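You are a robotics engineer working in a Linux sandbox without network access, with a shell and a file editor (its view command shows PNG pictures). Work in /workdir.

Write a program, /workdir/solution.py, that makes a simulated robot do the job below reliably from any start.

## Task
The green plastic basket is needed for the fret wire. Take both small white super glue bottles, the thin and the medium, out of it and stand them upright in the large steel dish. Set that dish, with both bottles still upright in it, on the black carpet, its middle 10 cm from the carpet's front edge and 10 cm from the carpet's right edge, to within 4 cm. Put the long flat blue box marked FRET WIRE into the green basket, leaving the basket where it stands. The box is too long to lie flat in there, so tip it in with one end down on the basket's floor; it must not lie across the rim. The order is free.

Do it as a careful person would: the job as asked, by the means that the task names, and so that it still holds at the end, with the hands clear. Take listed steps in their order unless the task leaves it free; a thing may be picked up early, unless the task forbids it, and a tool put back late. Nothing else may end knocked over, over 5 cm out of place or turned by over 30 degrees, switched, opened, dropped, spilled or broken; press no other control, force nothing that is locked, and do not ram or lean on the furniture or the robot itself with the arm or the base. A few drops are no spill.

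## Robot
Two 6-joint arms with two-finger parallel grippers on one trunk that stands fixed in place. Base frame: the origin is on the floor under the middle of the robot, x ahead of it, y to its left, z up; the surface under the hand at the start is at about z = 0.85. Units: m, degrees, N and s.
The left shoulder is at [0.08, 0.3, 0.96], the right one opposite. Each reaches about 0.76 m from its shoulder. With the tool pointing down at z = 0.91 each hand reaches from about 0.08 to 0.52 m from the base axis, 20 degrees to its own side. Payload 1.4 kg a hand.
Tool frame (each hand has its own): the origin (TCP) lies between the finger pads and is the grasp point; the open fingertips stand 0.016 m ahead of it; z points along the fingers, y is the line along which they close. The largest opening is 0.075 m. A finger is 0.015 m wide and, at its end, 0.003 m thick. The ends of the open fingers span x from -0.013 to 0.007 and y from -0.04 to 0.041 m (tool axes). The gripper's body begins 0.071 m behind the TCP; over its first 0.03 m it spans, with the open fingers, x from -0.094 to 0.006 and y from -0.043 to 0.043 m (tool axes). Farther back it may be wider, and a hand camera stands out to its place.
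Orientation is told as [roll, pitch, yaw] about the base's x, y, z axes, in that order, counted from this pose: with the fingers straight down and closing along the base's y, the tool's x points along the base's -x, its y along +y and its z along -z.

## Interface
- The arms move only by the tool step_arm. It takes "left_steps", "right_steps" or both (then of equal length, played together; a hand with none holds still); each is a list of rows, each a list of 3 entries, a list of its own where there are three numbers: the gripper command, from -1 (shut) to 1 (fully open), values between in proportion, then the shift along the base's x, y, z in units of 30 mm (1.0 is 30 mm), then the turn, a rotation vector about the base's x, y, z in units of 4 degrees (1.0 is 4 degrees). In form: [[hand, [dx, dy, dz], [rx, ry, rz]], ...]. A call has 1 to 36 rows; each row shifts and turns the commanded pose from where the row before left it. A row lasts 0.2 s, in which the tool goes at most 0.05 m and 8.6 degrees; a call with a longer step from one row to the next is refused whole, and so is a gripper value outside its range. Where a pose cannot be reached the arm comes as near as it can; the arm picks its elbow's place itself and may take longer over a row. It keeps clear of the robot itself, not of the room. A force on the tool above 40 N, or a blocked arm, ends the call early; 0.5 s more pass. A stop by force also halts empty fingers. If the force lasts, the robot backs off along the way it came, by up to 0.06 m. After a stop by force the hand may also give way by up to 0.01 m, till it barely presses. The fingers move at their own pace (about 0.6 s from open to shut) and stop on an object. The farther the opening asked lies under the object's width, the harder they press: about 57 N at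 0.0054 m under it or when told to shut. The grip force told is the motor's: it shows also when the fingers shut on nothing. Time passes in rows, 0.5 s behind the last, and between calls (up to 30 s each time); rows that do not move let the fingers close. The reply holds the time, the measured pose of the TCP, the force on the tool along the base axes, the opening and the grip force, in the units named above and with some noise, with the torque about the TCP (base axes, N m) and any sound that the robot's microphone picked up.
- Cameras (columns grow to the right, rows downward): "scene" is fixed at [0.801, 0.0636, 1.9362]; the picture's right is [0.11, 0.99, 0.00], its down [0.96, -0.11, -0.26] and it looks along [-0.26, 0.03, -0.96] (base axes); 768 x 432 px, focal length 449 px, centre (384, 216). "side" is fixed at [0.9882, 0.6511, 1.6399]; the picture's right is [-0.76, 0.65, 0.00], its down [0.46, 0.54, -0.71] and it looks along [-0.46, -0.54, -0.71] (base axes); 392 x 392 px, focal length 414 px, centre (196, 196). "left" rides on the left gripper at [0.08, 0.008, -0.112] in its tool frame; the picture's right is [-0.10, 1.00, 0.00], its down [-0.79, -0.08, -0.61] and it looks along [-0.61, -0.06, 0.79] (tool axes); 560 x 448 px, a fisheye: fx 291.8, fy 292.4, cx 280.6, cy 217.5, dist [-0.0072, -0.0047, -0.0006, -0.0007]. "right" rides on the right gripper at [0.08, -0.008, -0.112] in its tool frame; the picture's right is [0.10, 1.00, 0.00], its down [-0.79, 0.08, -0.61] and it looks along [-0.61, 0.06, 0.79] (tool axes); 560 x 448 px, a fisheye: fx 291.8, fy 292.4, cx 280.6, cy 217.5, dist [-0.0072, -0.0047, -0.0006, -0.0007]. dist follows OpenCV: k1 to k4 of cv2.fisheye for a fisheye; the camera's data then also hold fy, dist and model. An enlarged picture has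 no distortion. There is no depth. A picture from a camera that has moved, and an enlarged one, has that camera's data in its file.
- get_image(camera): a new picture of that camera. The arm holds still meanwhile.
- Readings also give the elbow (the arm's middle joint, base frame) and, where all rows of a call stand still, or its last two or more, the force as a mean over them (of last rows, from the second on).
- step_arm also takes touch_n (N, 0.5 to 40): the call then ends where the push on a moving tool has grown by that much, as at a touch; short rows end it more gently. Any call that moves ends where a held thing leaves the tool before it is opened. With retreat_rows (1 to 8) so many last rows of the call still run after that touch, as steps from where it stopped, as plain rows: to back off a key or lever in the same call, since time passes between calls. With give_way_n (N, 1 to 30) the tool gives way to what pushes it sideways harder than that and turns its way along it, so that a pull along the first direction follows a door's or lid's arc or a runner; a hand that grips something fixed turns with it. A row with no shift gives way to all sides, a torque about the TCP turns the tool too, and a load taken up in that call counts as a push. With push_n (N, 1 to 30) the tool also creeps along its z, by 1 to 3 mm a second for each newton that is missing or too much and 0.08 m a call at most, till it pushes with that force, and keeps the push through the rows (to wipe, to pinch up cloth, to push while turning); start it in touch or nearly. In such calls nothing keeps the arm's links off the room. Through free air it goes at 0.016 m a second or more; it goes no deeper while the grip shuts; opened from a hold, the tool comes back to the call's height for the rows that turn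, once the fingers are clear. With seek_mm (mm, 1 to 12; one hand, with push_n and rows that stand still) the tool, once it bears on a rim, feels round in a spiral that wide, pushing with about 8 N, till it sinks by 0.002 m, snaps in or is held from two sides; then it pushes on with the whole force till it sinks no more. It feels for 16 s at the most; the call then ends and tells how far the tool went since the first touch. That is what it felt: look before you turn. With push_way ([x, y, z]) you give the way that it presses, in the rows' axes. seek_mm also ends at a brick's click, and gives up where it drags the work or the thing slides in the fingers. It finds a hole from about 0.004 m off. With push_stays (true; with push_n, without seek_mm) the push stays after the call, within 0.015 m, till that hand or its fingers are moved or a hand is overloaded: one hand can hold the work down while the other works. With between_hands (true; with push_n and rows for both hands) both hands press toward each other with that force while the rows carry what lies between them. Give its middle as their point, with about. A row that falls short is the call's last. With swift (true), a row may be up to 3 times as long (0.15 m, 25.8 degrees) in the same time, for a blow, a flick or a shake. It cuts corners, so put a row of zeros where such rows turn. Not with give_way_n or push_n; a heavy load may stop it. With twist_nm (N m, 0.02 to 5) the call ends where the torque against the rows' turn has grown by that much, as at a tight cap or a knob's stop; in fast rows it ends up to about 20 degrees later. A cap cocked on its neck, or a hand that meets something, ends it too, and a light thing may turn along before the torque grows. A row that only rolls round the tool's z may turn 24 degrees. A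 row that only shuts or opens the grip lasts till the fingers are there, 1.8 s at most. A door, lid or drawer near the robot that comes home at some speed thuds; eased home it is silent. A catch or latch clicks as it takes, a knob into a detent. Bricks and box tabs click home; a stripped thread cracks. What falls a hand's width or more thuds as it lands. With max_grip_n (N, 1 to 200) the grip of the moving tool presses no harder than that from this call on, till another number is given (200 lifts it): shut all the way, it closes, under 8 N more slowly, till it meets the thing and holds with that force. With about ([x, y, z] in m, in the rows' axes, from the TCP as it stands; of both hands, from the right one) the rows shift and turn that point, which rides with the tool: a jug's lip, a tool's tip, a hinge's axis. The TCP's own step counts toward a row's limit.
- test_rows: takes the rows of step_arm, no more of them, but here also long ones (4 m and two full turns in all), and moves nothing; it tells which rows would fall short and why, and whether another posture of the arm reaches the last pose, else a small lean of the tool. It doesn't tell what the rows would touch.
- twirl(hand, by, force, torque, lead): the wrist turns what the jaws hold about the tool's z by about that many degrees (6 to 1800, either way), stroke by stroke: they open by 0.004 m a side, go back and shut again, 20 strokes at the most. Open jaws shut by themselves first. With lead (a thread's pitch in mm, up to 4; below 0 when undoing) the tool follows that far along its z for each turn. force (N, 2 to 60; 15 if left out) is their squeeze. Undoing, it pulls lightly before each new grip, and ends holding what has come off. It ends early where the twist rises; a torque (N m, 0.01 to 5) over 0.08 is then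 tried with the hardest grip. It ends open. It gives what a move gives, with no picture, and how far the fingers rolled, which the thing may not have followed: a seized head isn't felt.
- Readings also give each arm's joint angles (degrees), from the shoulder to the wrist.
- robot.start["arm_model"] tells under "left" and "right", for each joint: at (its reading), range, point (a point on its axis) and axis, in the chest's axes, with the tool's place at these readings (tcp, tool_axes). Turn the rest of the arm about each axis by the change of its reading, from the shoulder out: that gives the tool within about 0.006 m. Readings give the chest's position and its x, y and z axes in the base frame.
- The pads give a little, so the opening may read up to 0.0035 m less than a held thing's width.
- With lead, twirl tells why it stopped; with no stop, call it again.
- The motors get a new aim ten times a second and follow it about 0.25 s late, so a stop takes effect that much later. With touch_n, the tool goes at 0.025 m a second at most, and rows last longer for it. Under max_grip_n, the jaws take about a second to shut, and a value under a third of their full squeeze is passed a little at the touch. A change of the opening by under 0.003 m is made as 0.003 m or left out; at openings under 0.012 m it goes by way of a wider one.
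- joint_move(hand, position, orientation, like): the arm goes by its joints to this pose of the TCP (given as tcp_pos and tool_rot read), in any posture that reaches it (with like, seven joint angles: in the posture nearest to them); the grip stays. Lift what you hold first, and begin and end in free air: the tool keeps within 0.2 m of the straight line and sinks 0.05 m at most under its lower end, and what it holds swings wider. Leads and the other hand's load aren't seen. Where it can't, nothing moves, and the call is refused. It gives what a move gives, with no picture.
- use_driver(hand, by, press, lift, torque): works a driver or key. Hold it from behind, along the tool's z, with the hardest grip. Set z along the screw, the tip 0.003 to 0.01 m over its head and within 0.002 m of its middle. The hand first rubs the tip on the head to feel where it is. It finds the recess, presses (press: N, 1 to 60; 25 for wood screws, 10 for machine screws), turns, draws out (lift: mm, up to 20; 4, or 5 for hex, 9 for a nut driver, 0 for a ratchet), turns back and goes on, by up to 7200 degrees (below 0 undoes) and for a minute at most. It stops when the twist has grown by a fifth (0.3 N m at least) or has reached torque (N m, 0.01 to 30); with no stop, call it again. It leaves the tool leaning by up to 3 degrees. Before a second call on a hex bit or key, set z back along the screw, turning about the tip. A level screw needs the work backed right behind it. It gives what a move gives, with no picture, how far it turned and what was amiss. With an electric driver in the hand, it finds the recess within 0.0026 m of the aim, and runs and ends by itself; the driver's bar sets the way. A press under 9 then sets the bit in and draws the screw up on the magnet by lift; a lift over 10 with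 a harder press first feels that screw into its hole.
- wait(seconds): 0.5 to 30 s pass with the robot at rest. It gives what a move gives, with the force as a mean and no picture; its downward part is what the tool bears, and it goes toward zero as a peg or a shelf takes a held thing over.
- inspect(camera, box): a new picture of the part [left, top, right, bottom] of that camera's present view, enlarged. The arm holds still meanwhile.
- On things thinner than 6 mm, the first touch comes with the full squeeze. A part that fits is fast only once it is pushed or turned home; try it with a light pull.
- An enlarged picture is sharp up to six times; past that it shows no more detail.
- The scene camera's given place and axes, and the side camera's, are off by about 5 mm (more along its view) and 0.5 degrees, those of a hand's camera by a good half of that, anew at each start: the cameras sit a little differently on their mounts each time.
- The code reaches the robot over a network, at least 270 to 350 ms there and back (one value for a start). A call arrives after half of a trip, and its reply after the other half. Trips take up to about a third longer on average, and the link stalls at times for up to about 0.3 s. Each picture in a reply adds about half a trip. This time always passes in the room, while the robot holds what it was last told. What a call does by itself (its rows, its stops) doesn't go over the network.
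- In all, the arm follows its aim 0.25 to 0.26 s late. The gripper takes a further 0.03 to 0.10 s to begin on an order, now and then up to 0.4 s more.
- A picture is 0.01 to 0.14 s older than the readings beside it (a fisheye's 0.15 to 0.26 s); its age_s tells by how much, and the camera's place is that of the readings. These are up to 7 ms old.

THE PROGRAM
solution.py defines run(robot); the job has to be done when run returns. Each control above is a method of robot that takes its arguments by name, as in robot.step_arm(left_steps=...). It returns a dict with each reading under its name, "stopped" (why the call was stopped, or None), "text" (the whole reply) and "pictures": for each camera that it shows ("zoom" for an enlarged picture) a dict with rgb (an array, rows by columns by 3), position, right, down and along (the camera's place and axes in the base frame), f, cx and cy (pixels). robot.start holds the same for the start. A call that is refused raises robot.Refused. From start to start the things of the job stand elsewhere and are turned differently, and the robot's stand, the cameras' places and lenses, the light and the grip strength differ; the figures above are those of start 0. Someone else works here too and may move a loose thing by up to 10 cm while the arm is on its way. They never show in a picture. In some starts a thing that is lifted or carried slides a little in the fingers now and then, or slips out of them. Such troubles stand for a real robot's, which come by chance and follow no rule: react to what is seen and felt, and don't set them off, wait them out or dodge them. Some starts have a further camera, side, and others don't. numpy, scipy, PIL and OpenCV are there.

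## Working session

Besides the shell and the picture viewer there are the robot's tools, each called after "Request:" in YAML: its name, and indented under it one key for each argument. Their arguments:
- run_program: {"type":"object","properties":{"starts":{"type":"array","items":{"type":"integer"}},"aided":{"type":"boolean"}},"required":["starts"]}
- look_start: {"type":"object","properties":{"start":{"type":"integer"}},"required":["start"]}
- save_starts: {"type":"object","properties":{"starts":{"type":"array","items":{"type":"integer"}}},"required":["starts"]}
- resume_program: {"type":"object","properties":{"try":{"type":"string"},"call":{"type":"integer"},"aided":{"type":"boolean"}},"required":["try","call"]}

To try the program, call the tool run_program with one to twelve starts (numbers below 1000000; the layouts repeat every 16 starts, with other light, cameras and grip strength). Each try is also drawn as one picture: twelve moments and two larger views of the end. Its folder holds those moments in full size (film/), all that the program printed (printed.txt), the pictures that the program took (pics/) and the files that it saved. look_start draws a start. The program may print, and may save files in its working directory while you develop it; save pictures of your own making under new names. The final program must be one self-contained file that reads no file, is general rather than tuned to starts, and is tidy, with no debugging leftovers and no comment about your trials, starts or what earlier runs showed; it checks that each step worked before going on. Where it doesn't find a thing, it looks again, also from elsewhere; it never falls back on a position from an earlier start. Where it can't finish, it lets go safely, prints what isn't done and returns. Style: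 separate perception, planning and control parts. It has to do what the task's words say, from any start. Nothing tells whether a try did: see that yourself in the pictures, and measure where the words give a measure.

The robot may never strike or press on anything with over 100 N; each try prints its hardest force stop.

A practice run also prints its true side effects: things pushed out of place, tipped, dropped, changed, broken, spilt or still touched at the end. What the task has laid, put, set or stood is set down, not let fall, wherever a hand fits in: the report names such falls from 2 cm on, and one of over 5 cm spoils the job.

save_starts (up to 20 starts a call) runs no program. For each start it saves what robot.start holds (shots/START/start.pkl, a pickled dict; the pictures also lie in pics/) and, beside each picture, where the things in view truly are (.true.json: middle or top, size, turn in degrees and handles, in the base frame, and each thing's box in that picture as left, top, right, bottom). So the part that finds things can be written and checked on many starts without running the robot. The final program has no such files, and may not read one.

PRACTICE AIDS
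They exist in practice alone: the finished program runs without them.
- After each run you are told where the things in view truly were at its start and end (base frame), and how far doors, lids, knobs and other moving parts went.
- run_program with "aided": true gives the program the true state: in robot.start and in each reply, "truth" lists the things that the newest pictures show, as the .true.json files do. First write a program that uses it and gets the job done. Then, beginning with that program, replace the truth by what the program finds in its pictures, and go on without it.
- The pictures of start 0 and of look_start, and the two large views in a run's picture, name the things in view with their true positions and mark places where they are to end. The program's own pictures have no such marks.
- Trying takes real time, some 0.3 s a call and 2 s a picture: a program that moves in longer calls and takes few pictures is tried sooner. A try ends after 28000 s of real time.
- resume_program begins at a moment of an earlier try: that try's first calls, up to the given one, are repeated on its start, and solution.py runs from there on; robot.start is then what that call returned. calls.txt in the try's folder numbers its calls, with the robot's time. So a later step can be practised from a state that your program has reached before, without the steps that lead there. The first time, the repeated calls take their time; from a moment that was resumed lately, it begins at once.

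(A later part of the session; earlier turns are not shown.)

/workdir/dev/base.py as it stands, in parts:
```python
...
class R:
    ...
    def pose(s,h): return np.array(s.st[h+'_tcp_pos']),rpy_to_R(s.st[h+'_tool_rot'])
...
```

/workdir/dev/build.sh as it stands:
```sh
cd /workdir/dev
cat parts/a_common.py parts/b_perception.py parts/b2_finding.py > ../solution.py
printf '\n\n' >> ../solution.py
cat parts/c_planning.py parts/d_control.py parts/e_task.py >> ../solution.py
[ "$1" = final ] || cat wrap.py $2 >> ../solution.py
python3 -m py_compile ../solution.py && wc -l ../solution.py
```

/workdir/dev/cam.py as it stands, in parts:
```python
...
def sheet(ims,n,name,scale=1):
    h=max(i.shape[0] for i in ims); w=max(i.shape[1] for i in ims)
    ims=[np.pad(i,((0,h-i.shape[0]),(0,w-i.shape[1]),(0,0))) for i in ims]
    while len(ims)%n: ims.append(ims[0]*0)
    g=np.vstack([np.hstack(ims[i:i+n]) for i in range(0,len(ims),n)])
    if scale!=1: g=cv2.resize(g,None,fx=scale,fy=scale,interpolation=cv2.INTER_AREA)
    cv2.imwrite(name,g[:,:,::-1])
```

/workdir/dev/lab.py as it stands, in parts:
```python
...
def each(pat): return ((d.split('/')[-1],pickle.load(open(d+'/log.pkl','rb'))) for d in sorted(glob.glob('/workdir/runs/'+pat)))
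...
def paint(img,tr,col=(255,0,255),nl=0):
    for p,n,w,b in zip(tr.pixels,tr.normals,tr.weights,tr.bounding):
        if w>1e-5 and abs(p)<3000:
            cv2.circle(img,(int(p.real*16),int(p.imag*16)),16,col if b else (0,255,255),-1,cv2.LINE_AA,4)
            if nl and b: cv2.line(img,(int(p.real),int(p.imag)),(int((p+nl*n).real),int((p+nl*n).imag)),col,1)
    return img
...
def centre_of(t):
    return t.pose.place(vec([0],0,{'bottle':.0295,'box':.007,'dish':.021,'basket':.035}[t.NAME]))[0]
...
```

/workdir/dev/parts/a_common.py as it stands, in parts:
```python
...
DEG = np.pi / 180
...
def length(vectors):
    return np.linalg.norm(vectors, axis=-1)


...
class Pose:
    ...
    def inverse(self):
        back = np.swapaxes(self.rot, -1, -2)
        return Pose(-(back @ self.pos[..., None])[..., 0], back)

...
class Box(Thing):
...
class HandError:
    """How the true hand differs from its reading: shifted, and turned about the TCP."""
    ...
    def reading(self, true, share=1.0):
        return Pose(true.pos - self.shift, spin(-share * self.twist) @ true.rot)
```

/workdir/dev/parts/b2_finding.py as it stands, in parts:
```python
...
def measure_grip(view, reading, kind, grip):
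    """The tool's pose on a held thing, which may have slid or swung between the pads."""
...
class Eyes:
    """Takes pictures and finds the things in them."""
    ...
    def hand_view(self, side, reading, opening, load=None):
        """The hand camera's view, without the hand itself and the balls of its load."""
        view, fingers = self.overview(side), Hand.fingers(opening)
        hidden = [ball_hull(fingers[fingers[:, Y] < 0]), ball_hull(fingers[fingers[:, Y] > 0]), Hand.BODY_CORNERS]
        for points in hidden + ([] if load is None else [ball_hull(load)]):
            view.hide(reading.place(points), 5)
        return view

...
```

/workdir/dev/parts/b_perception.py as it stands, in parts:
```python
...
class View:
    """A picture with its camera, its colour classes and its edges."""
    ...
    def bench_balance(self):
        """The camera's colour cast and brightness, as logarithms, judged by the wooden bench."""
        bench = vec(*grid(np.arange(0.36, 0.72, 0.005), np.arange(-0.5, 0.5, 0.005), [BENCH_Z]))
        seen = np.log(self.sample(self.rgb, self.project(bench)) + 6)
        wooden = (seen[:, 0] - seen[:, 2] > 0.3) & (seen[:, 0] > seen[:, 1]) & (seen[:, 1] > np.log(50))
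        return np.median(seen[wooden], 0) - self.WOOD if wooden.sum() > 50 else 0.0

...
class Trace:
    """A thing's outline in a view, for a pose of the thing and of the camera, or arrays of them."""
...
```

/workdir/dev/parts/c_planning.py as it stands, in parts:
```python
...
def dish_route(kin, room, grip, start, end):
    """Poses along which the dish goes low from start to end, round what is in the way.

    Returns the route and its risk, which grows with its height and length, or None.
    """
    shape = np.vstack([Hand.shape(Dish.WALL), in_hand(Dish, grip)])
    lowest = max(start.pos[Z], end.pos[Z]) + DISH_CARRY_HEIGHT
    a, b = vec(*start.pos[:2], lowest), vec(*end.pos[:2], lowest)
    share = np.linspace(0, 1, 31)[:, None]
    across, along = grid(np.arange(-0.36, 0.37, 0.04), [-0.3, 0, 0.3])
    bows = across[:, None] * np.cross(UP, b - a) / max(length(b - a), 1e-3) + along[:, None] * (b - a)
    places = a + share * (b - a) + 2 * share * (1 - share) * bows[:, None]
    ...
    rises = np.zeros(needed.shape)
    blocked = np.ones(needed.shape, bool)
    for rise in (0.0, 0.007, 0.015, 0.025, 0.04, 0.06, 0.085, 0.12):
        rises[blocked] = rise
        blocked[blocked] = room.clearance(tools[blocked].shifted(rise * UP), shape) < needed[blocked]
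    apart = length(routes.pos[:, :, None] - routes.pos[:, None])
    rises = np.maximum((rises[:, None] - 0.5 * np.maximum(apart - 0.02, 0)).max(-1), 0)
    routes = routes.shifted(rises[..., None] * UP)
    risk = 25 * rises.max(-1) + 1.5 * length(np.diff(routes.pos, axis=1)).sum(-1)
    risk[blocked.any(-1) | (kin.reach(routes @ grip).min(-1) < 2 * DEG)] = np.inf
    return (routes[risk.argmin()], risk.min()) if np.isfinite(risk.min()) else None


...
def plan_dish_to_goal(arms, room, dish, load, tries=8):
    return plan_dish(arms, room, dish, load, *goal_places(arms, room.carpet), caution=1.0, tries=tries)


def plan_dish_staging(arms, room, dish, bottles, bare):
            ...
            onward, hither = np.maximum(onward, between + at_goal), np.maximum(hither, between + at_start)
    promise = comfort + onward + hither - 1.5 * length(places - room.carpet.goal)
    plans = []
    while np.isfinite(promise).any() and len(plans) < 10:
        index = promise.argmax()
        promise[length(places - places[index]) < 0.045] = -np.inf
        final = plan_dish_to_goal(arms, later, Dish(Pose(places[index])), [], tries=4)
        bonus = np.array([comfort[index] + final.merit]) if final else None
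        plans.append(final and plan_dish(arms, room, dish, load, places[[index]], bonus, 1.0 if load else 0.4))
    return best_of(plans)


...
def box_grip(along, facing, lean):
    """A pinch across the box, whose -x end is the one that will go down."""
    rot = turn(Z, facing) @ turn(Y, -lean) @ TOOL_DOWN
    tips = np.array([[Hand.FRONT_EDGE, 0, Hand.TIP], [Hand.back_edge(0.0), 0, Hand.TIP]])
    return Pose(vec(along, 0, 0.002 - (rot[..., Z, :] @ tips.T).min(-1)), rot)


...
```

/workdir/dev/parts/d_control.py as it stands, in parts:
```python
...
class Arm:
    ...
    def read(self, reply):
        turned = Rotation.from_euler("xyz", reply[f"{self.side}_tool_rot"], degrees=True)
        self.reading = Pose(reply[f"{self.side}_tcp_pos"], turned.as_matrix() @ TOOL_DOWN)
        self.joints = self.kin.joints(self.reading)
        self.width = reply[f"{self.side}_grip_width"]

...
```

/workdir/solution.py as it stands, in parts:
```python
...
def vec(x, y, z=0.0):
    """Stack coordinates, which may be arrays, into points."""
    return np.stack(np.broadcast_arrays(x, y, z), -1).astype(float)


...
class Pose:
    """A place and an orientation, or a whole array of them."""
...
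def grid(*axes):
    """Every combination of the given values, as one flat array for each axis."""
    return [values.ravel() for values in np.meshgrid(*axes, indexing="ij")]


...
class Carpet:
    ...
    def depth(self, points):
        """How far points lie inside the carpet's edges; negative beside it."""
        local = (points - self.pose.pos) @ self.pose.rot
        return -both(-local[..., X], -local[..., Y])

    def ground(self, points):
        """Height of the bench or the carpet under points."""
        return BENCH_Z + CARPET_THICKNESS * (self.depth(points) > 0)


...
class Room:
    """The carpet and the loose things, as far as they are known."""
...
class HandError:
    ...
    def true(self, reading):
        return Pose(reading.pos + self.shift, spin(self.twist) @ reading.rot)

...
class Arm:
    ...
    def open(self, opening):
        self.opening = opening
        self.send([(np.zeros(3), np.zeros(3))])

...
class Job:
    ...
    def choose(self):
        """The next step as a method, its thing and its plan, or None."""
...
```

```bash
cd /workdir/dev && cat > t8.py <<'E'
import sys,json,pickle,time; sys.path.insert(0,'..')
import solution; from solution import *
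from lab import from_truth as ft
f=solution.plan_dish
def g(arms,room,dish,load,places,bonus,caution,tries=8):
    r=f(arms,room,dish,load,places,bonus,caution,tries)
    print('  ',dish.xy,'->',places[0][:2],'bonus %.2f'%bonus[0],None if r is None else '%s %.2f top %.3f'%(r.side,r.merit,r.route.pos[:,2].max())); return r
solution.plan_dish=g
for n in map(int,sys.argv[1:]):
    st=pickle.load(open(f'../shots/{n}/start.pkl','rb')); T=ft(json.load(open(f'../shots/{n}/pics/000_scene.true.json'))['things'])
    class Rb: start=st
    j=Job(Rb); t0=time.time(); cv=lambda t:globals()[type(t).__name__](Pose(t.pose.pos,t.pose.rot))
    j.room=Room(cv(T['carpet']),[cv(t) for t in [T['basket'],T['dish'],T['box'],*T['bottles']]]); c=j.room.carpet
    p=vec(*grid(np.arange(0.3,0.75,0.025),np.arange(-0.45,0.45,0.025))); p[:,2]=c.ground(p); k=c.pose.pos
    j.bare=p[(abs(c.depth(p))>0.072)&(p[:,0]>k[0]-0.26+0.075)&(p[:,1]>k[1]-0.52+0.075)]
    print('== start',n,T['box'].xy,np.degrees(T['box'].pose.yaw)); j.choose()
E
python3 t8.py 1 15 | cut -c1-150
```

```text
== start 1 [0.467 0.331] -149.0
   [ 0.565 -0.23 ] -> [0.73 0.18] bonus 0.00 None
   direct merit -inf
   [ 0.475 -0.225] -> [0.73 0.18] bonus 0.00 left -3.26 top 0.938
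   [ 0.565 -0.23 ] -> [ 0.475 -0.225] bonus -5.16 right -5.51 top 0.872
   [ 0.45  -0.275] -> [0.73 0.18] bonus 0.00 left -3.46 top 0.938
   [ 0.565 -0.23 ] -> [ 0.45  -0.275] bonus -5.36 right -5.73 top 0.872
   [ 0.525 -0.2  ] -> [0.73 0.18] bonus 0.00 left -3.31 top 0.938
   [ 0.565 -0.23 ] -> [ 0.525 -0.2  ] bonus -5.75 right -6.08 top 0.872
   [0.475 0.15 ] -> [0.73 0.18] bonus 0.00 left -1.27 top 0.878
   [ 0.565 -0.23 ] -> [0.475 0.15 ] bonus -4.32 right -5.57 top 0.932
   [ 0.575 -0.2  ] -> [0.73 0.18] bonus 0.00 left -10.77 top 0.938
   [ 0.565 -0.23 ] -> [ 0.575 -0.2  ] bonus -13.05 right -13.37 top 0.872
   [ 0.525 -0.25 ] -> [0.73 0.18] bonus 0.00 left -8.11 top 0.938
   [ 0.565 -0.23 ] -> [ 0.525 -0.25 ] bonus -10.01 right -10.33 top 0.872
   [0.525 0.125] -> [0.73 0.18] bonus 0.00 left -1.20 top 0.878
   [ 0.565 -0.23 ] -> [0.525 0.125] bonus -5.20 right -7.01 top 0.957
   [0.525 0.175] -> [0.73 0.18] bonus 0.00 left -1.19 top 0.878
   [ 0.565 -0.23 ] -> [0.525 0.175] bonus -5.08 right -6.96 top 0.957
   [0.475 0.2  ] -> [0.73 0.18] bonus 0.00 left -1.27 top 0.878
   [ 0.565 -0.23 ] -> [0.475 0.2  ] bonus -5.44 right -7.15 top 0.957
   [0.525 0.225] -> [0.73 0.18] bonus 0.00 left -1.20 top 0.878
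   [ 0.565 -0.23 ] -> [0.525 0.225] bonus -5.23 right -7.50 top 0.957
PLAN stage_dish right merit -5.51 open 0.036 tilt 25 [  7.  22.  89.  49. -14. -87.] -> [ 0.475 -0.225  0.85 ] [ 10.   4. 111.  45. -15. -90.] top 0.8
== start 15 [0.448 0.27 ] -31.99999999999999
   [ 0.57 -0.24] -> [0.73 0.18] bonus 0.00 None
   direct merit -inf
   [ 0.475 -0.225] -> [0.73 0.18] bonus 0.00 left -3.26 top 0.938
   [ 0.57 -0.24] -> [ 0.475 -0.225] bonus -5.17 right -5.52 top 0.872
   [ 0.45  -0.275] -> [0.73 0.18] bonus 0.00 left -3.47 top 0.938
   [ 0.57 -0.24] -> [ 0.45  -0.275] bonus -5.38 right -5.75 top 0.872
   [ 0.525 -0.2  ] -> [0.73 0.18] bonus 0.00 left -3.31 top 0.938
   [ 0.57 -0.24] -> [ 0.525 -0.2  ] bonus -5.70 right -6.04 top 0.872
   [0.45  0.125] -> [0.73 0.18] bonus 0.00 left -1.31 top 0.878
   [ 0.57 -0.24] -> [0.45  0.125] bonus -4.52 right -5.89 top 0.932
   [ 0.575 -0.2  ] -> [0.73 0.18] bonus 0.00 left -10.77 top 0.938
   [ 0.57 -0.24] -> [ 0.575 -0.2  ] bonus -13.01 right -13.33 top 0.872
   [ 0.525 -0.25 ] -> [0.73 0.18] bonus 0.00 left -8.11 top 0.938
   [ 0.57 -0.24] -> [ 0.525 -0.25 ] bonus -10.02 right -10.35 top 0.872
   [0.5   0.125] -> [0.73 0.18] bonus 0.00 left -1.24 top 0.878
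   [ 0.57 -0.24] -> [0.5   0.125] bonus -5.24 right -6.69 top 0.957
   [0.55  0.125] -> [0.73 0.18] bonus 0.00 left -1.17 top 0.878
   [ 0.57 -0.24] -> [0.55  0.125] bonus -5.58 right -7.67 top 0.957
   [ 0.65  -0.025] -> [0.73 0.18] bonus 0.00 left -1.58 top 0.878
   [ 0.57 -0.24] -> [ 0.65  -0.025] bonus -7.59 right -8.88 top 0.872
   [ 0.65  -0.075] -> [0.73 0.18] bonus 0.00 left -8.10 top 0.918
   [ 0.57 -0.24] -> [ 0.65  -0.075] bonus -12.70 right -13.52 top 0.872
PLAN stage_dish right merit -5.52 open 0.036 tilt 25 [  6.  23.  88.  49. -13. -86.] -> [ 0.475 -0.225  0.85 ] [ 10.   4. 111.  45. -15. -90.] top 0.8
```

```bash
cd /workdir/dev && python3 - <<'E'
c=open('parts/c_planning.py').read()
c=c.replace("caution=1.0, tries=tries)","caution=2.0, tries=tries)").replace("bonus, 1.0 if load else 0.4)","bonus, 2.0 if load else 0.6)")
c=c.replace('''    risk = 25 * rises.max(-1) + 1.5 * length(np.diff(routes.pos, axis=1)).sum(-1)
''','''    toward_edge = min(a[X], b[X]) - routes.pos[..., X].min(-1)
    risk = 25 * rises.max(-1) + 40 * toward_edge + 0.8 * length(np.diff(routes.pos, axis=1)).sum(-1)
''').replace("Returns the route and its risk, which grows with its height and length, or None.","Returns the route and its risk, or None. Height, length and nearing the bench's front are risks.")
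open('parts/c_planning.py','w').write(c)
E
sh build.sh
```

```text
1757 ../solution.py
```

Request:
run_program:
  starts: [32,33,39]
  aided: true

```text
start 32: the program ran to its end; ended at 439 s after 192 calls; force stops 0; side effects: none; picture: runs/008_start32/film.png
truly, at the start (base frame, m): thin super glue bottle middle [0.502, 0.14, 0.883], turned -90.0 degrees; parts dish top [0.523, -0.156, 0.864], turned 4.0 degrees; medium super glue bottle middle [0.502, 0.08, 0.883], turned -90.0 degrees; steel parts dish middle [0.523, -0.156, 0.871], turned 4.0 degrees; black bench carpet top [0.79, 0.3, 0.856], turned -90.0 degrees; fret wire box middle [0.486, 0.401, 0.857], turned 96.0 degrees; used battery box middle [0.502, 0.11, 0.885], turned -90.0 degrees; glue nozzle cap middle [0.502, 0.14, 0.94], turned -90.0 degrees; glue nozzle cap middle [0.502, 0.08, 0.938], turned -90.0 degrees
truly, at the end (base frame, m): thin super glue bottle middle [0.75, 0.167, 0.899], turned -32.0 degrees; parts dish top [0.726, 0.186, 0.87], turned 21.0 degrees; medium super glue bottle middle [0.719, 0.216, 0.899], turned -29.0 degrees; steel parts dish middle [0.726, 0.186, 0.877], turned 21.0 degrees; black bench carpet top [0.79, 0.3, 0.856], turned -90.0 degrees; fret wire box middle [0.508, 0.098, 0.899], turned 0.0 degrees; used battery box middle [0.502, 0.11, 0.885], turned -90.0 degrees
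truly, parts that move: multimeter dial turns from 0 (shut) to 180 (open) degrees: 0 at the start, 0 to 0 on the way, 0 at the end
h [14.  10.4 -2.7] [ 0.9  0.8 -0.9] change 0.7 [0.77 0.63 0.67]
   align dish [14.3 11.1 -2.9] [ 0.7  0.3 -1.6] change 0.8 [0.77 0.82 0.8 ]
   width 0.0025
   TRUE above thin  [0.745, 0.167, 0.913] y-36 t0 | mediu [0.718, 0.219, 0.913] y-33 t0 | steel [0.724, 0.189, 0.89] y18 t0 | fret  [0.486, 0.401, 0.857] y96 t0 | used  [0.502, 0.11, 0.885] y-90 t0 | new n [1.05, 0.18, 0.88] y-105 t0 | used  [1.075, 0.135, 0.88] y-80 t0
   borne at 0.0038
   TRUE down thin  [0.744, 0.166, 0.901] y-36 t1 | mediu [0.717, 0.217, 0.899] y-33 t1 | steel [0.724, 0.188, 0.878] y18 t1 | fret  [0.486, 0.401, 0.857] y96 t0 | used  [0.502, 0.11, 0.885] y-90 t0 | new n [1.05, 0.18, 0.88] y-105 t0 | used  [1.075, 0.135, 0.88] y-80 t0
    basket [0.508 0.12 ] q 0.96 s 0.322
    dish [0.736 0.2  ] q 0.94 s 0.378
    box [0.464 0.412] q 0.98 s 0.336
    bottle find_standing_bottle q 0.40 s 0.005
    bottle find_standing_bottle q 0.83 s 0.094
    bottle find_standing_bottle q 0.84 s 0.083
SURVEY call 164 bas[0.512 0.122] dis[0.735 0.199] box[0.495 0.414] bot[0.76  0.179] bot[0.728 0.228] goal [0.74 0.2 ]
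   TRUE thin  [0.75, 0.167, 0.899] y-32 t0 | mediu [0.719, 0.216, 0.899] y-29 t0 | steel [0.726, 0.186, 0.877] y21 t0 | fret  [0.486, 0.401, 0.857] y96 t0 | used  [0.502, 0.11, 0.885] y-90 t0
PLAN move_box left merit -0.78 open 0.075 tilt 25 [15. 36. 69. 50. -4. -8.] -> [0.512 0.098 0.901] [-11.  39.  60.  61. -59. -67.]  cpu 76
   align box [ 7.3 14.1 -0.5] [ 0.8  0.1 -0.5] change 8.0 [0.95]
   align box [ 7.3 12.3 -1.1] [ 0.5 -0.  -0.7] change 1.9 [0.96]
   borne at -0.0021
   width 0.0487
   align basket [11.4 12.3 -1.3] [ 0.5 -1.  -0.7] change 4.2 [0.46]
Trying again: the basket is no longer where it was seen.
   TRUE setback thin  [0.75, 0.167, 0.899] y-32 t0 | mediu [0.719, 0.216, 0.899] y-29 t0 | steel [0.726, 0.186, 0.877] y21 t0 | fret  [0.506, 0.096, 0.989] y1 t36 | used  [0.502, 0.11, 0.885] y-90 t0
    basket [0.492 0.132] q 0.96 s 0.275
    dish [0.736 0.2  ] q 0.94 s 0.374
    box [0.516 0.12 ] q 0.88 s 0.248
    bottle find_standing_bottle q 0.44 s -0.004
    bottle find_standing_bottle q 0.88 s 0.091
    bottle find_standing_bottle q 0.83 s 0.086
SURVEY call 192 bas[0.512 0.122] dis[0.735 0.199] box[0.518 0.106]t41 bot[0.76  0.179] bot[0.728 0.228] goal [0.74 0.2 ]
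   TRUE thin  [0.75, 0.167, 0.899] y-32 t0 | mediu [0.719, 0.216, 0.899] y-29 t0 | steel [0.726, 0.186, 0.877] y21 t0 | fret  [0.508, 0.098, 0.899] y0 t29 | used  [0.502, 0.11, 0.885] y-90 t0
The job is done.

start 33: the program ran to its end; ended at 691 s after 285 calls; force stops 0; side effects: none; picture: runs/008_start33/film.png
truly, at the start (base frame, m): thin super glue bottle middle [0.502, -0.008, 0.883], turned -90.0 degrees; parts dish top [0.565, -0.23, 0.864], turned -26.0 degrees; medium super glue bottle middle [0.502, -0.068, 0.883], turned -90.0 degrees; steel parts dish middle [0.565, -0.23, 0.871], turned -26.0 degrees; black bench carpet top [0.79, 0.3, 0.856], turned -90.0 degrees; fret wire box middle [0.467, 0.331, 0.857], turned 121.0 degrees; used battery box middle [0.502, -0.038, 0.885], turned -90.0 degrees; glue nozzle cap middle [0.502, -0.068, 0.938], turned -90.0 degrees; glue nozzle cap middle [0.502, -0.008, 0.94], turned -90.0 degrees
truly, at the end (base frame, m): thin super glue bottle middle [0.752, 0.206, 0.899], turned -79.0 degrees; parts dish top [0.731, 0.175, 0.87], turned -15.0 degrees; medium super glue bottle middle [0.753, 0.16, 0.899], turned -12.0 degrees; steel parts dish middle [0.731, 0.175, 0.877], turned -15.0 degrees; black bench carpet top [0.79, 0.3, 0.856], turned -90.0 degrees; fret wire box middle [0.501, -0.049, 0.899], turned 0.0 degrees; used battery box middle [0.502, -0.038, 0.885], turned -90.0 degrees
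truly, parts that move: multimeter dial turns from 0 (shut) to 180 (open) degrees: 0 at the start, 0 to 0 on the way, 0 at the end
4 t2 | mediu [0.748, 0.157, 0.913] y-19 t2 | steel [0.73, 0.175, 0.89] y-19 t2 | fret  [0.467, 0.331, 0.857] y121 t0 | used  [0.502, -0.038, 0.885] y-90 t0 | new n [1.05, 0.18, 0.88] y-105 t0 | used  [1.075, 0.135, 0.88] y-80 t0
   borne at 0.0036
   TRUE down thin  [0.751, 0.208, 0.903] y-84 t2 | mediu [0.746, 0.16, 0.903] y-19 t2 | steel [0.728, 0.178, 0.881] y-19 t2 | fret  [0.467, 0.331, 0.857] y121 t0 | used  [0.502, -0.038, 0.885] y-90 t0 | new n [1.05, 0.18, 0.88] y-105 t0 | used  [1.075, 0.135, 0.88] y-80 t0
    basket [ 0.488 -0.032] q 0.95 s 0.300
    dish [0.72  0.176] q 0.98 s 0.415
    box [0.428 0.32 ] q 0.96 s 0.315
    bottle find_standing_bottle q 0.31 s -0.001
    bottle find_standing_bottle q 0.89 s 0.093
    bottle find_standing_bottle q 0.88 s 0.078
SURVEY call 250 bas[ 0.491 -0.031] dis[0.718 0.181] box[0.456 0.336] bot[0.741 0.166] bot[0.74  0.211] goal [0.718 0.194]
   TRUE thin  [0.752, 0.206, 0.899] y-79 t0 | mediu [0.753, 0.16, 0.899] y-12 t0 | steel [0.731, 0.175, 0.877] y-15 t0 | fret  [0.467, 0.331, 0.857] y121 t0 | used  [0.502, -0.038, 0.885] y-90 t0
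PLAN move_box left merit -0.63 open 0.075 tilt 20 [ 5. 26. 84. 52.  9. 25.] -> [ 0.491 -0.055  0.901] [-30.  44.  55.  46. -46. -45.]  cpu 129
   align box [-12.1   3.5   1.4] [0.6 0.6 2.3] change 8.0 [0.92]
   align box [-10.4   1.8   1. ] [0.6 1.1 2.1] change 2.4 [0.91]
   borne at -0.0003
   width 0.0487
   align basket [-12.2   9.3  -5.6] [2.2 2.6 2.5] change 10.2 [0.91]
   TRUE above thin  [0.752, 0.206, 0.899] y-79 t0 | mediu [0.753, 0.16, 0.899] y-12 t0 | steel [0.731, 0.175, 0.877] y-15 t0 | fret  [0.503, -0.057, 0.987] y-1 t43 | used  [0.502, -0.038, 0.885] y-90 t0
   borne at 0.0101
   TRUE down thin  [0.752, 0.206, 0.899] y-79 t0 | mediu [0.753, 0.16, 0.899] y-12 t0 | steel [0.731, 0.175, 0.877] y-15 t0 | fret  [0.503, -0.059, 0.913] y0 t42 | used  [0.502, -0.038, 0.885] y-90 t0
    basket [ 0.488 -0.004] q 0.91 s 0.260
    dish [0.72  0.176] q 0.98 s 0.417
    box [ 0.488 -0.044] q 0.93 s 0.192
    bottle find_standing_bottle q 0.44 s 0.005
    bottle find_standing_bottle q 0.90 s 0.092
    bottle find_standing_bottle q 0.89 s 0.075
SURVEY call 285 bas[ 0.491 -0.032] dis[0.718 0.181] box[ 0.49  -0.047]t27 bot[0.741 0.166] bot[0.74  0.211] goal [0.718 0.194]
   TRUE thin  [0.752, 0.206, 0.899] y-79 t0 | mediu [0.753, 0.16, 0.899] y-12 t0 | steel [0.731, 0.175, 0.877] y-15 t0 | fret  [0.501, -0.049, 0.899] y0 t29 | used  [0.502, -0.038, 0.885] y-90 t0
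The job is done.

start 39: the program ran to its end; ended at 582 s after 237 calls; force stops 0; side effects: none; picture: runs/008_start39/film.png
truly, at the start (base frame, m): thin super glue bottle middle [0.452, 0.011, 0.883], turned -90.0 degrees; parts dish top [0.511, -0.243, 0.864], turned 2.0 degrees; medium super glue bottle middle [0.452, -0.049, 0.883], turned -90.0 degrees; steel parts dish middle [0.511, -0.243, 0.871], turned 2.0 degrees; black bench carpet top [0.74, 0.1, 0.856], turned -90.0 degrees; fret wire box middle [0.388, 0.135, 0.857], turned -94.0 degrees; used battery box middle [0.452, -0.019, 0.885], turned -90.0 degrees; glue nozzle cap middle [0.452, -0.049, 0.938], turned -90.0 degrees; glue nozzle cap middle [0.452, 0.011, 0.94], turned -90.0 degrees
truly, at the end (base frame, m): thin super glue bottle middle [0.711, -0.05, 0.899], turned -114.0 degrees; parts dish top [0.683, -0.012, 0.87], turned -2.0 degrees; medium super glue bottle middle [0.722, 0.009, 0.899], turned 160.0 degrees; steel parts dish middle [0.683, -0.012, 0.877], turned -2.0 degrees; black bench carpet top [0.74, 0.1, 0.856], turned -90.0 degrees; fret wire box middle [0.453, -0.03, 0.899], turned 180.0 degrees; used battery box middle [0.452, -0.019, 0.885], turned -90.0 degrees
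truly, parts that move: multimeter dial turns from 0 (shut) to 180 (open) degrees: 0 at the start, 0 to 0 on the way, 0 at the end
 | steel [0.682, -0.019, 0.89] y4 t2 | fret  [0.388, 0.135, 0.857] y-94 t0 | used  [0.452, -0.019, 0.885] y-90 t0 | new n [1.0, -0.02, 0.88] y-105 t0 | used  [1.025, -0.065, 0.88] y-80 t0
   borne at 0.0043
   TRUE down thin  [0.713, -0.052, 0.906] y-107 t0 | mediu [0.717, 0.009, 0.906] y166 t0 | steel [0.682, -0.016, 0.884] y4 t0 | fret  [0.388, 0.135, 0.857] y-94 t0 | used  [0.452, -0.019, 0.885] y-90 t0 | new n [1.0, -0.02, 0.88] y-105 t0 | used  [1.025, -0.065, 0.88] y-80 t0
    basket [ 0.44  -0.008] q 0.84 s 0.358
    dish [0.672 0.   ] q 0.93 s 0.334
    box [0.412 0.136] q 0.83 s 0.221
    bottle find_standing_bottle q 0.21 s -0.012
    bottle find_standing_bottle q 0.84 s 0.100
    bottle find_standing_bottle q 0.87 s 0.099
SURVEY call 197 bas[ 0.442 -0.011] dis[ 0.674 -0.005] box[0.376 0.144] bot[0.713 0.016] bot[ 0.702 -0.042] goal [ 0.669 -0.009]
   TRUE thin  [0.711, -0.05, 0.899] y-114 t0 | mediu [0.722, 0.009, 0.899] y160 t0 | steel [0.683, -0.012, 0.877] y-2 t0 | fret  [0.388, 0.135, 0.857] y-94 t0 | used  [0.452, -0.019, 0.885] y-90 t0
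PLAN move_box left merit -0.32 open 0.075 tilt 5 [-24.  29.  79.  67.   2.  20.] -> [ 0.442 -0.035  0.901] [-34.  37.  58.  59. -33. -48.]  cpu 127
   align box [-14.3  12.8   2.1] [ 1.7  2.2 -2.1] change 19.3 [0.95]
   align box [-17.   11.1  -1.6] [ 1.4  0.9 -2.1] change 4.9 [0.96]
   borne at -0.0039
   width 0.0489
   align basket [-8.4 13.4 -7.9] [ 1.2 -1.6 -0.9] change 10.9 [0.94]
   TRUE above thin  [0.711, -0.05, 0.899] y-114 t0 | mediu [0.722, 0.009, 0.899] y160 t0 | steel [0.683, -0.012, 0.877] y-2 t0 | fret  [0.453, -0.038, 0.998] y-180 t34 | used  [0.452, -0.019, 0.885] y-90 t0
   borne at -0.0060
   TRUE down thin  [0.711, -0.05, 0.899] y-114 t0 | mediu [0.722, 0.009, 0.899] y160 t0 | steel [0.683, -0.012, 0.877] y-2 t0 | fret  [0.453, -0.039, 0.903] y-179 t33 | used  [0.452, -0.019, 0.885] y-90 t0
    basket [0.432 0.008] q 0.69 s 0.296
    dish [0.672 0.   ] q 0.92 s 0.332
    box [ 0.436 -0.044] q 0.87 s 0.200
    bottle find_standing_bottle q 0.41 s -0.006
    bottle find_standing_bottle q 0.84 s 0.099
    bottle find_standing_bottle q 0.85 s 0.098
SURVEY call 237 bas[ 0.442 -0.011] dis[ 0.674 -0.004] box[ 0.442 -0.026]t29 bot[0.713 0.016] bot[ 0.702 -0.042] goal [ 0.669 -0.009]
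   TRUE thin  [0.711, -0.05, 0.899] y-114 t0 | mediu [0.722, 0.009, 0.899] y160 t0 | steel [0.683, -0.012, 0.877] y-2 t0 | fret  [0.453, -0.03, 0.899] y180 t29 | used  [0.452, -0.019, 0.885] y-90 t0
The job is done.
```

```bash
cd /workdir && for s in 32 33 39; do echo == $s; grep -E "align|borne|width|Trying|PLAN|TRUE down" runs/008_start$s/printed.txt | sed -E 's/\| (fret|used|new).*//; s/\[ *[-0-9. ]*\] ->.*//' | cut -c1-150; done
```

```text
== 32
PLAN stage_dish left merit -5.04 open 0.036 tilt 32 
   align dish [11.4  9.1 -6.6] [1.8 0.  2.8] change 16.0 [0.98]
   align dish [12.   6.1 -6.8] [ 1.8 -0.2  4.8] change 3.0 [0.99]
   width 0.0036
   borne at -0.0048
   TRUE down thin  [0.502, 0.14, 0.883] y-90 t0 | mediu [0.502, 0.08, 0.883] y-90 t0 | steel [0.539, 0.276, 0.872] y12 t2 
PLAN move_bottle left merit -1.71 open 0.043 tilt 30 
   align bottle [10.7 12.9 -0.5] [ 0.6 -0.6 -0. ] change 9.4 [0.94 0.7  0.78]
   align bottle [12.4 12.7 -2.9] [ 0.5 -0.2 -0.2] change 3.0 [0.89 0.54 0.76]
   width 0.0274
   align dish [12.1 13.7 -5.2] [-0.5 -0.2 -0.2] change 2.5 [0.9]
   borne at -0.0029
   TRUE down thin  [0.557, 0.252, 0.894] y-47 t1 | mediu [0.502, 0.08, 0.883] y-90 t0 | steel [0.542, 0.278, 0.871] y8 t0 
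PLAN move_bottle left merit -0.39 open 0.043 tilt 35 
   align bottle [13.1 10.6 -2.2] [ 0.9 -0.1 -0.7] change 4.4 [0.95 0.85]
   align bottle [13.3 12.6 -2.6] [ 0.4  0.  -0.7] change 2.1 [0.9  0.79]
   width 0.028
   align dish [15.3 10.  -4.5] [ 0.3  1.  -1.4] change 3.8 [0.92 0.67]
   borne at -0.0073
   TRUE down thin  [0.558, 0.252, 0.893] y-47 t0 | mediu [0.539, 0.307, 0.893] y-45 t1 | steel [0.542, 0.278, 0.871] y8 t0 
PLAN move_dish left merit -1.33 open 0.036 tilt 44 
   align dish [14.2 11.1 -3. ] [ 0.9  0.6 -1.3] change 2.2 [0.81 0.67 0.79]
   align dish [14.2 10.9 -3. ] [ 0.8  0.2 -1.4] change 0.1 [0.76 0.84 0.78]
   width 0.0042
Trying again: the left arm is held back.
PLAN move_dish left merit -1.37 open 0.036 tilt 44 
   align dish [14.  10.4 -2.7] [ 0.9  0.8 -0.9] change 0.7 [0.77 0.63 0.67]
   align dish [14.3 11.1 -2.9] [ 0.7  0.3 -1.6] change 0.8 [0.77 0.82 0.8 ]
   width 0.0025
   borne at 0.0038
   TRUE down thin  [0.744, 0.166, 0.901] y-36 t1 | mediu [0.717, 0.217, 0.899] y-33 t1 | steel [0.724, 0.188, 0.878] y18 t1 
PLAN move_box left merit -0.78 open 0.075 tilt 25 
   align box [ 7.3 14.1 -0.5] [ 0.8  0.1 -0.5] change 8.0 [0.95]
   align box [ 7.3 12.3 -1.1] [ 0.5 -0.  -0.7] change 1.9 [0.96]
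   borne at -0.0021
   width 0.0487
   align basket [11.4 12.3 -1.3] [ 0.5 -1.  -0.7] change 4.2 [0.46]
Trying again: the basket is no longer where it was seen.
== 33
PLAN stage_dish right merit -5.61 open 0.036 tilt 28 
   align dish [ -7.3   2.6 -11.5] [1.  5.3 1.7] change 13.9 [0.92]
   align dish [ -4.9   1.8 -14. ] [1.1 5.3 3.1] change 3.5 [0.96]
   width 0.0039
   borne at 0.0139
   TRUE down thin  [0.502, -0.008, 0.883] y-90 t0 | mediu [0.502, -0.068, 0.883] y-90 t0 | steel [0.472, 0.151, 0.877] y-17 t5 
PLAN move_bottle left merit -2.02 open 0.043 tilt 35 
   align bottle [-14.7  13.4  -1.2] [1.7 1.2 2.4] change 19.9 [0.95 0.67 0.82]
   align bottle [-14.8  11.7  -2.9] [2.  1.5 2.4] change 2.4 [0.83 0.48 0.75]
   width 0.0273
   align dish [-15.4   5.   -1.7] [1.4 2.2 2.6] change 6.9 [0.97]
   borne at -0.0004
   TRUE down thin  [0.474, 0.182, 0.893] y-67 t0 | mediu [0.502, -0.068, 0.883] y-90 t0 | steel [0.474, 0.15, 0.871] y-17 t0 
PLAN move_bottle left merit -0.81 open 0.043 tilt 40 
   align bottle [-13.1  10.4  -2.7] [2.  1.7 2.7] change 5.9 [0.93 0.86]
   align bottle [-12.7  11.8  -3.6] [1.4 1.6 2.5] change 1.7 [0.82 0.76]
   width 0.028
   align dish [-12.7   4.5  -2.6] [0.7 0.6 1.4] change 7.3 [0.78 0.79]
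   borne at -0.0010
   TRUE down thin  [0.475, 0.182, 0.893] y-67 t0 | mediu [0.484, 0.121, 0.893] y-8 t2 | steel [0.474, 0.15, 0.871] y-17 t0 
PLAN move_dish left merit -1.17 open 0.036 tilt 40 
   align dish [-13.7   9.1  -3.7] [0.6 1.7 2.8] change 4.8 [0.8  0.77 0.71]
   align dish [-13.4   8.9  -3.3] [0.5 1.5 2.8] change 0.5 [0.83 0.85 0.78]
   width 0.0026
Trying again: the left arm is held back.
PLAN move_dish left merit -1.20 open 0.036 tilt 40 
   align dish [-14.    9.   -4.4] [0.5 1.4 3. ] change 1.2 [0.82 0.78 0.8 ]
   align dish [-13.4   9.5  -3.3] [0.5 1.4 2.6] change 1.3 [0.86 0.84 0.81]
   width 0.0026
Trying again: the left arm is held back.
PLAN move_dish left merit -1.23 open 0.036 tilt 40 
   align dish [-13.8   9.3  -4.5] [0.5 1.3 2.9] change 1.3 [0.82 0.75 0.8 ]
   align dish [-13.1   9.3  -3.6] [0.7 1.3 2.7] change 1.2 [0.84 0.85 0.74]
   width 0.0028
Trying again: the left arm is held back.
PLAN move_dish left merit -1.26 open 0.036 tilt 40 
   align dish [-13.5   8.6  -4.3] [0.5 1.4 3.4] change 1.1 [0.81 0.77 0.73]
   align dish [-12.8   9.2  -3.3] [0.7 1.5 2.8] change 1.3 [0.83 0.79 0.8 ]
   width 0.0028
Trying again: the left arm is held back.
PLAN move_dish left merit -1.29 open 0.036 tilt 40 
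   align dish [-12.9   8.7  -4. ] [0.7 1.4 3.2] change 0.8 [0.81 0.74 0.75]
   align dish [-12.3   9.2  -3.6] [0.8 1.3 2.8] change 0.9 [0.86 0.86 0.79]
   width 0.003
Trying again: the left arm is held back.
PLAN move_dish left merit -1.32 open 0.036 tilt 40 
   align dish [-12.4   9.7  -4.7] [0.5 1.1 2.6] change 1.1 [0.83 0.74 0.75]
   align dish [-12.4  10.2  -3.4] [0.7 1.4 2.1] change 1.4 [0.85 0.84 0.82]
   width 0.0025
Trying again: the left arm is held back.
PLAN move_dish left merit -1.35 open 0.036 tilt 40 
   align dish [-12.1   9.5  -4.7] [0.6 1.  3. ] change 1.5 [0.86 0.74 0.74]
   align dish [-12.    9.7  -3.6] [0.8 1.3 2.4] change 1.1 [0.86 0.79 0.86]
   width 0.0028
   borne at 0.0036
   TRUE down thin  [0.751, 0.208, 0.903] y-84 t2 | mediu [0.746, 0.16, 0.903] y-19 t2 | steel [0.728, 0.178, 0.881] y-19 t2 
PLAN move_box left merit -0.63 open 0.075 tilt 20 
   align box [-12.1   3.5   1.4] [0.6 0.6 2.3] change 8.0 [0.92]
   align box [-10.4   1.8   1. ] [0.6 1.1 2.1] change 2.4 [0.91]
   borne at -0.0003
   width 0.0487
   align basket [-12.2   9.3  -5.6] [2.2 2.6 2.5] change 10.2 [0.91]
   borne at 0.0101
   TRUE down thin  [0.752, 0.206, 0.899] y-79 t0 | mediu [0.753, 0.16, 0.899] y-12 t0 | steel [0.731, 0.175, 0.877] y-15 t0 
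== 39
PLAN move_bottle right merit -0.46 open 0.043 tilt 30 
   align bottle [-15.6   0.7   2.6] [ 0.7  0.  -0.6] change 15.8 [0.96 0.68 0.75]
   align bottle [-14.1  -0.1   1.6] [ 0.5  0.3 -0.4] change 2.0 [0.88 0.63 0.74]
   width 0.0277
   align dish [-13.7  11.5   1. ] [ 1.6  1.1 -0.1] change 11.6 [0.97]
   borne at -0.0024
   TRUE down thin  [0.452, 0.011, 0.883] y-90 t0 | mediu [0.52, -0.218, 0.893] y162 t0 | steel [0.511, -0.243, 0.871] y2 t0 
PLAN move_bottle right merit -0.06 open 0.043 tilt 30 
   align bottle [-15.3   0.9   0.2] [ 0.8  0.7 -0.2] change 10.7 [0.95 0.86]
   align bottle [-16.    2.2  -0.3] [ 0.7  0.6 -0. ] change 1.5 [0.92 0.85]
   width 0.027
   align dish [-15.8   7.1   3.1] [ 1.4  0.9 -0.2] change 6.0 [0.91 0.69]
   borne at 0.0017
   TRUE down thin  [0.513, -0.274, 0.894] y-139 t0 | mediu [0.52, -0.218, 0.893] y162 t0 | steel [0.511, -0.243, 0.871] y2 t0 
PLAN move_dish right merit -1.32 open 0.036 tilt 40 
   align dish [-15.4   2.5   2. ] [ 1.5  0.1 -0.6] change 4.8 [0.85 0.78 0.78]
   align dish [-15.3   3.7   1.9] [1.6 0.1 0.1] change 1.2 [0.8  0.73 0.84]
   width 0.0027
Trying again: the right arm is held back.
PLAN move_dish right merit -1.35 open 0.036 tilt 40 
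   align dish [-14.8   2.1   2. ] [ 1.5  0.1 -0.2] change 1.7 [0.83 0.8  0.76]
   align dish [-15.    1.7   2.3] [1.5 0.2 0. ] change 0.6 [0.8  0.75 0.84]
   width 0.0031
Trying again: the right arm is held back.
PLAN move_dish right merit -1.37 open 0.036 tilt 40 
   align dish [-15.1   2.1   1.9] [ 1.6  0.2 -0.1] change 0.6 [0.81 0.78 0.73]
   align dish [-15.1   1.7   2.3] [1.5 0.2 0.1] change 0.6 [0.81 0.71 0.85]
   width 0.0025
Trying again: the right arm is held back.
PLAN move_dish right merit -1.39 open 0.036 tilt 40 
   align dish [-15.    2.4   1.8] [ 1.5  0.2 -0.2] change 0.8 [0.82 0.75 0.68]
   align dish [-15.1   2.8   2. ] [ 1.5  0.  -0.3] change 0.5 [0.83 0.76 0.78]
   width 0.0025
Trying again: the right arm is held back.
PLAN move_dish right merit -1.43 open 0.036 tilt 40 
   align dish [-15.1   2.6   2.1] [ 1.5  0.2 -0.1] change 0.2 [0.8  0.82 0.68]
   align dish [-15.1   2.3   2. ] [ 1.6  0.1 -0. ] change 0.3 [0.81 0.77 0.78]
   width 0.0025
Trying again: the right arm is held back.
PLAN move_dish right merit -1.46 open 0.036 tilt 40 
   align dish [-15.3   2.7   1.9] [1.6 0.1 0.1] change 0.4 [0.81 0.75 0.71]
   align dish [-15.3   2.6   1.9] [1.5 0.1 0.2] change 0.1 [0.83 0.76 0.81]
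   width 0.0029
   borne at 0.0043
   TRUE down thin  [0.713, -0.052, 0.906] y-107 t0 | mediu [0.717, 0.009, 0.906] y166 t0 | steel [0.682, -0.016, 0.884] y4 t0 
PLAN move_box left merit -0.32 open 0.075 tilt 5 
   align box [-14.3  12.8   2.1] [ 1.7  2.2 -2.1] change 19.3 [0.95]
   align box [-17.   11.1  -1.6] [ 1.4  0.9 -2.1] change 4.9 [0.96]
   borne at -0.0039
   width 0.0489
   align basket [-8.4 13.4 -7.9] [ 1.2 -1.6 -0.9] change 10.9 [0.94]
   borne at -0.0060
   TRUE down thin  [0.711, -0.05, 0.899] y-114 t0 | mediu [0.722, 0.009, 0.899] y160 t0 | steel [0.683, -0.012, 0.877] y-2 t0 
```

```bash
cd /workdir/dev && cat >> lab.py <<'E'
def pic(e):
    p=dict(e['pic'])
    if p['rgb'].ndim<3: p['rgb']=cv2.imdecode(p['rgb'],1)
    return p
def things_of(e): return [globals()[k](Pose(p,r)) for k,p,r in e['things']]
def balance(L,cam):
    return [e for e in L if e.get('bal') is not None and e['camera']==cam][0]['bal'] if any('bal' in e for e in L) else View(pic([e for e in L if e['camera']==cam][0])).bench_balance()
def overlay(e,bal=0.0):
    p=pic(e); v=View(p,bal); reading=Pose(*e['reading']); cam=HandError(*e['error']).true(reading)@(reading.inverse()@v.camera)
    img=p['rgb'].copy(); T=things_of(e); ves=[t for t in T if isinstance(t,(Basket,Dish))]
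    for t in T: paint(img,Trace(v,t,cam,[x for x in ves if x is not t]))
    return img
E
cat > v6.py <<'E'
from lab import *
ims=[]
for name,L in each(sys.argv[1]):
    for e in L:
        if e['tag']==sys.argv[2] and 'reading' in e: ims.append(overlay(e))
sheet(ims[:9],3,'../pics/v.png',1.0)
E
python3 v6.py '008*' 'align basket'
```

```text
(no output)
```

View /workdir/pics/v.png

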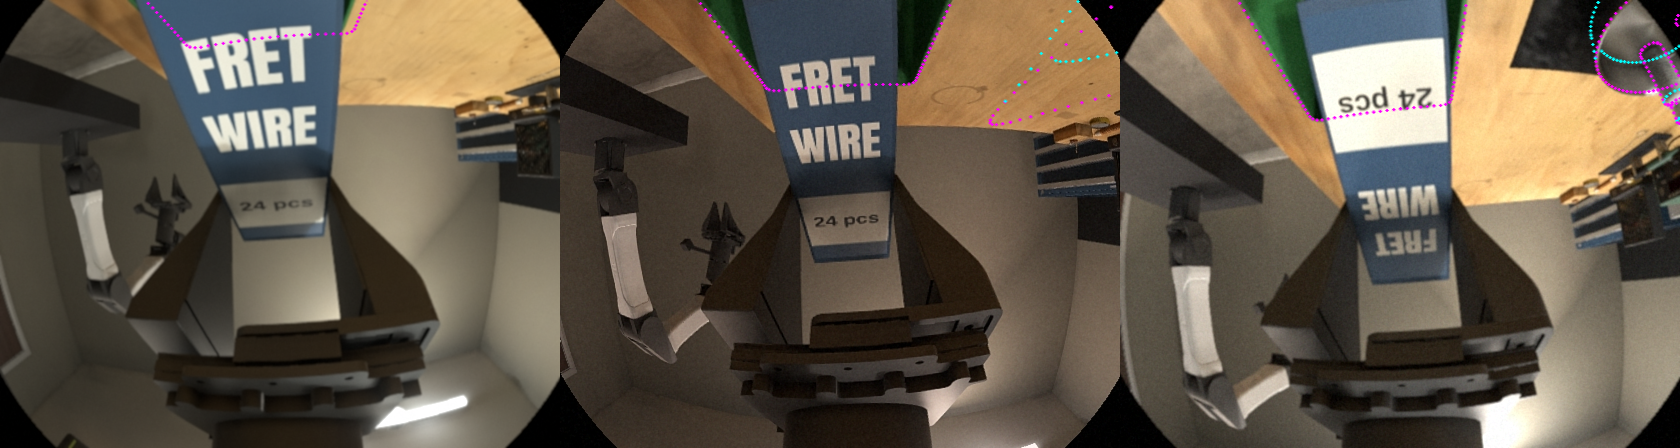

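```bash
cd /workdir/dev && cat > q6.py <<'E'
from lab import *
ims=[]
for name,L in each('008*'):
    for e in L:
        if e['tag']=='align basket' and 'reading' in e:
            reading=Pose(*e['reading']); p=pic(e)
            class R: start={'pictures':{}}; get_image=lambda camera:{'pictures':{camera:p}}
            eyes=Eyes(R); eyes.balances={e['side']:balance(L,e['side'])}; v=eyes.hand_view(e['side'],reading,e['width'])
            true=HandError(*e['error']).true(reading)
            # which grip was planned
            lean={'008_start32':25,'008_start33':20,'008_start39':5}[name]*DEG
            for along in (0.015,0.03):
                g,q=measure_grip(v,reading,Box,box_grip(along,0,lean)); b=true@g.inverse(); print(name,along,'box tilt %.1f'%np.degrees(np.arccos(b.rot[2,2])),centre_of(Box(b))-e['error'][0]*0,'grip',g.pos)
            ims.append(paint(p['rgb'].copy(),Trace(v,Box(reading@g.inverse()),v.camera)))
sheet(ims,3,'../pics/v.png')
E
python3 q6.py; grep -h "TRUE above.*t[34][0-9] " ../runs/008*/printed.txt | sed -E 's/.*(fret[^|]*).*/\1/'
```

```text
   grip [10.5 -1.5 -6.4] 1.4 q 0.94
008_start32 0.015 box tilt 34.4 [0.511 0.102 0.995] grip [0.027 0.002 0.018]
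   grip [ 2.5 -1.5 -3.9] 0.3 q 0.95
008_start32 0.03 box tilt 35.5 [0.511 0.107 0.992] grip [0.034 0.002 0.017]
   grip [1.  1.6 2.4] -7.0 q 0.94
008_start33 0.015 box tilt 40.9 [ 0.492 -0.046  0.981] grip [ 0.015 -0.002  0.022]
   grip [-9.4  1.6  3.3] -8.2 q 0.96
008_start33 0.03 box tilt 42.1 [ 0.491 -0.042  0.978] grip [ 0.02  -0.002  0.021]
   grip [-0.1 -0.8 -3.5] 1.7 q 0.92
008_start39 0.015 box tilt 33.7 [ 0.45  -0.025  0.987] grip [0.015 0.001 0.015]
   grip [-14.5  -0.8  -2. ] 1.5 q 0.91
008_start39 0.03 box tilt 33.8 [ 0.45  -0.025  0.987] grip [0.016 0.001 0.015]
fret  [0.503, -0.057, 0.987] y-1 t43 
fret  [0.453, -0.038, 0.998] y-180 t34 
```

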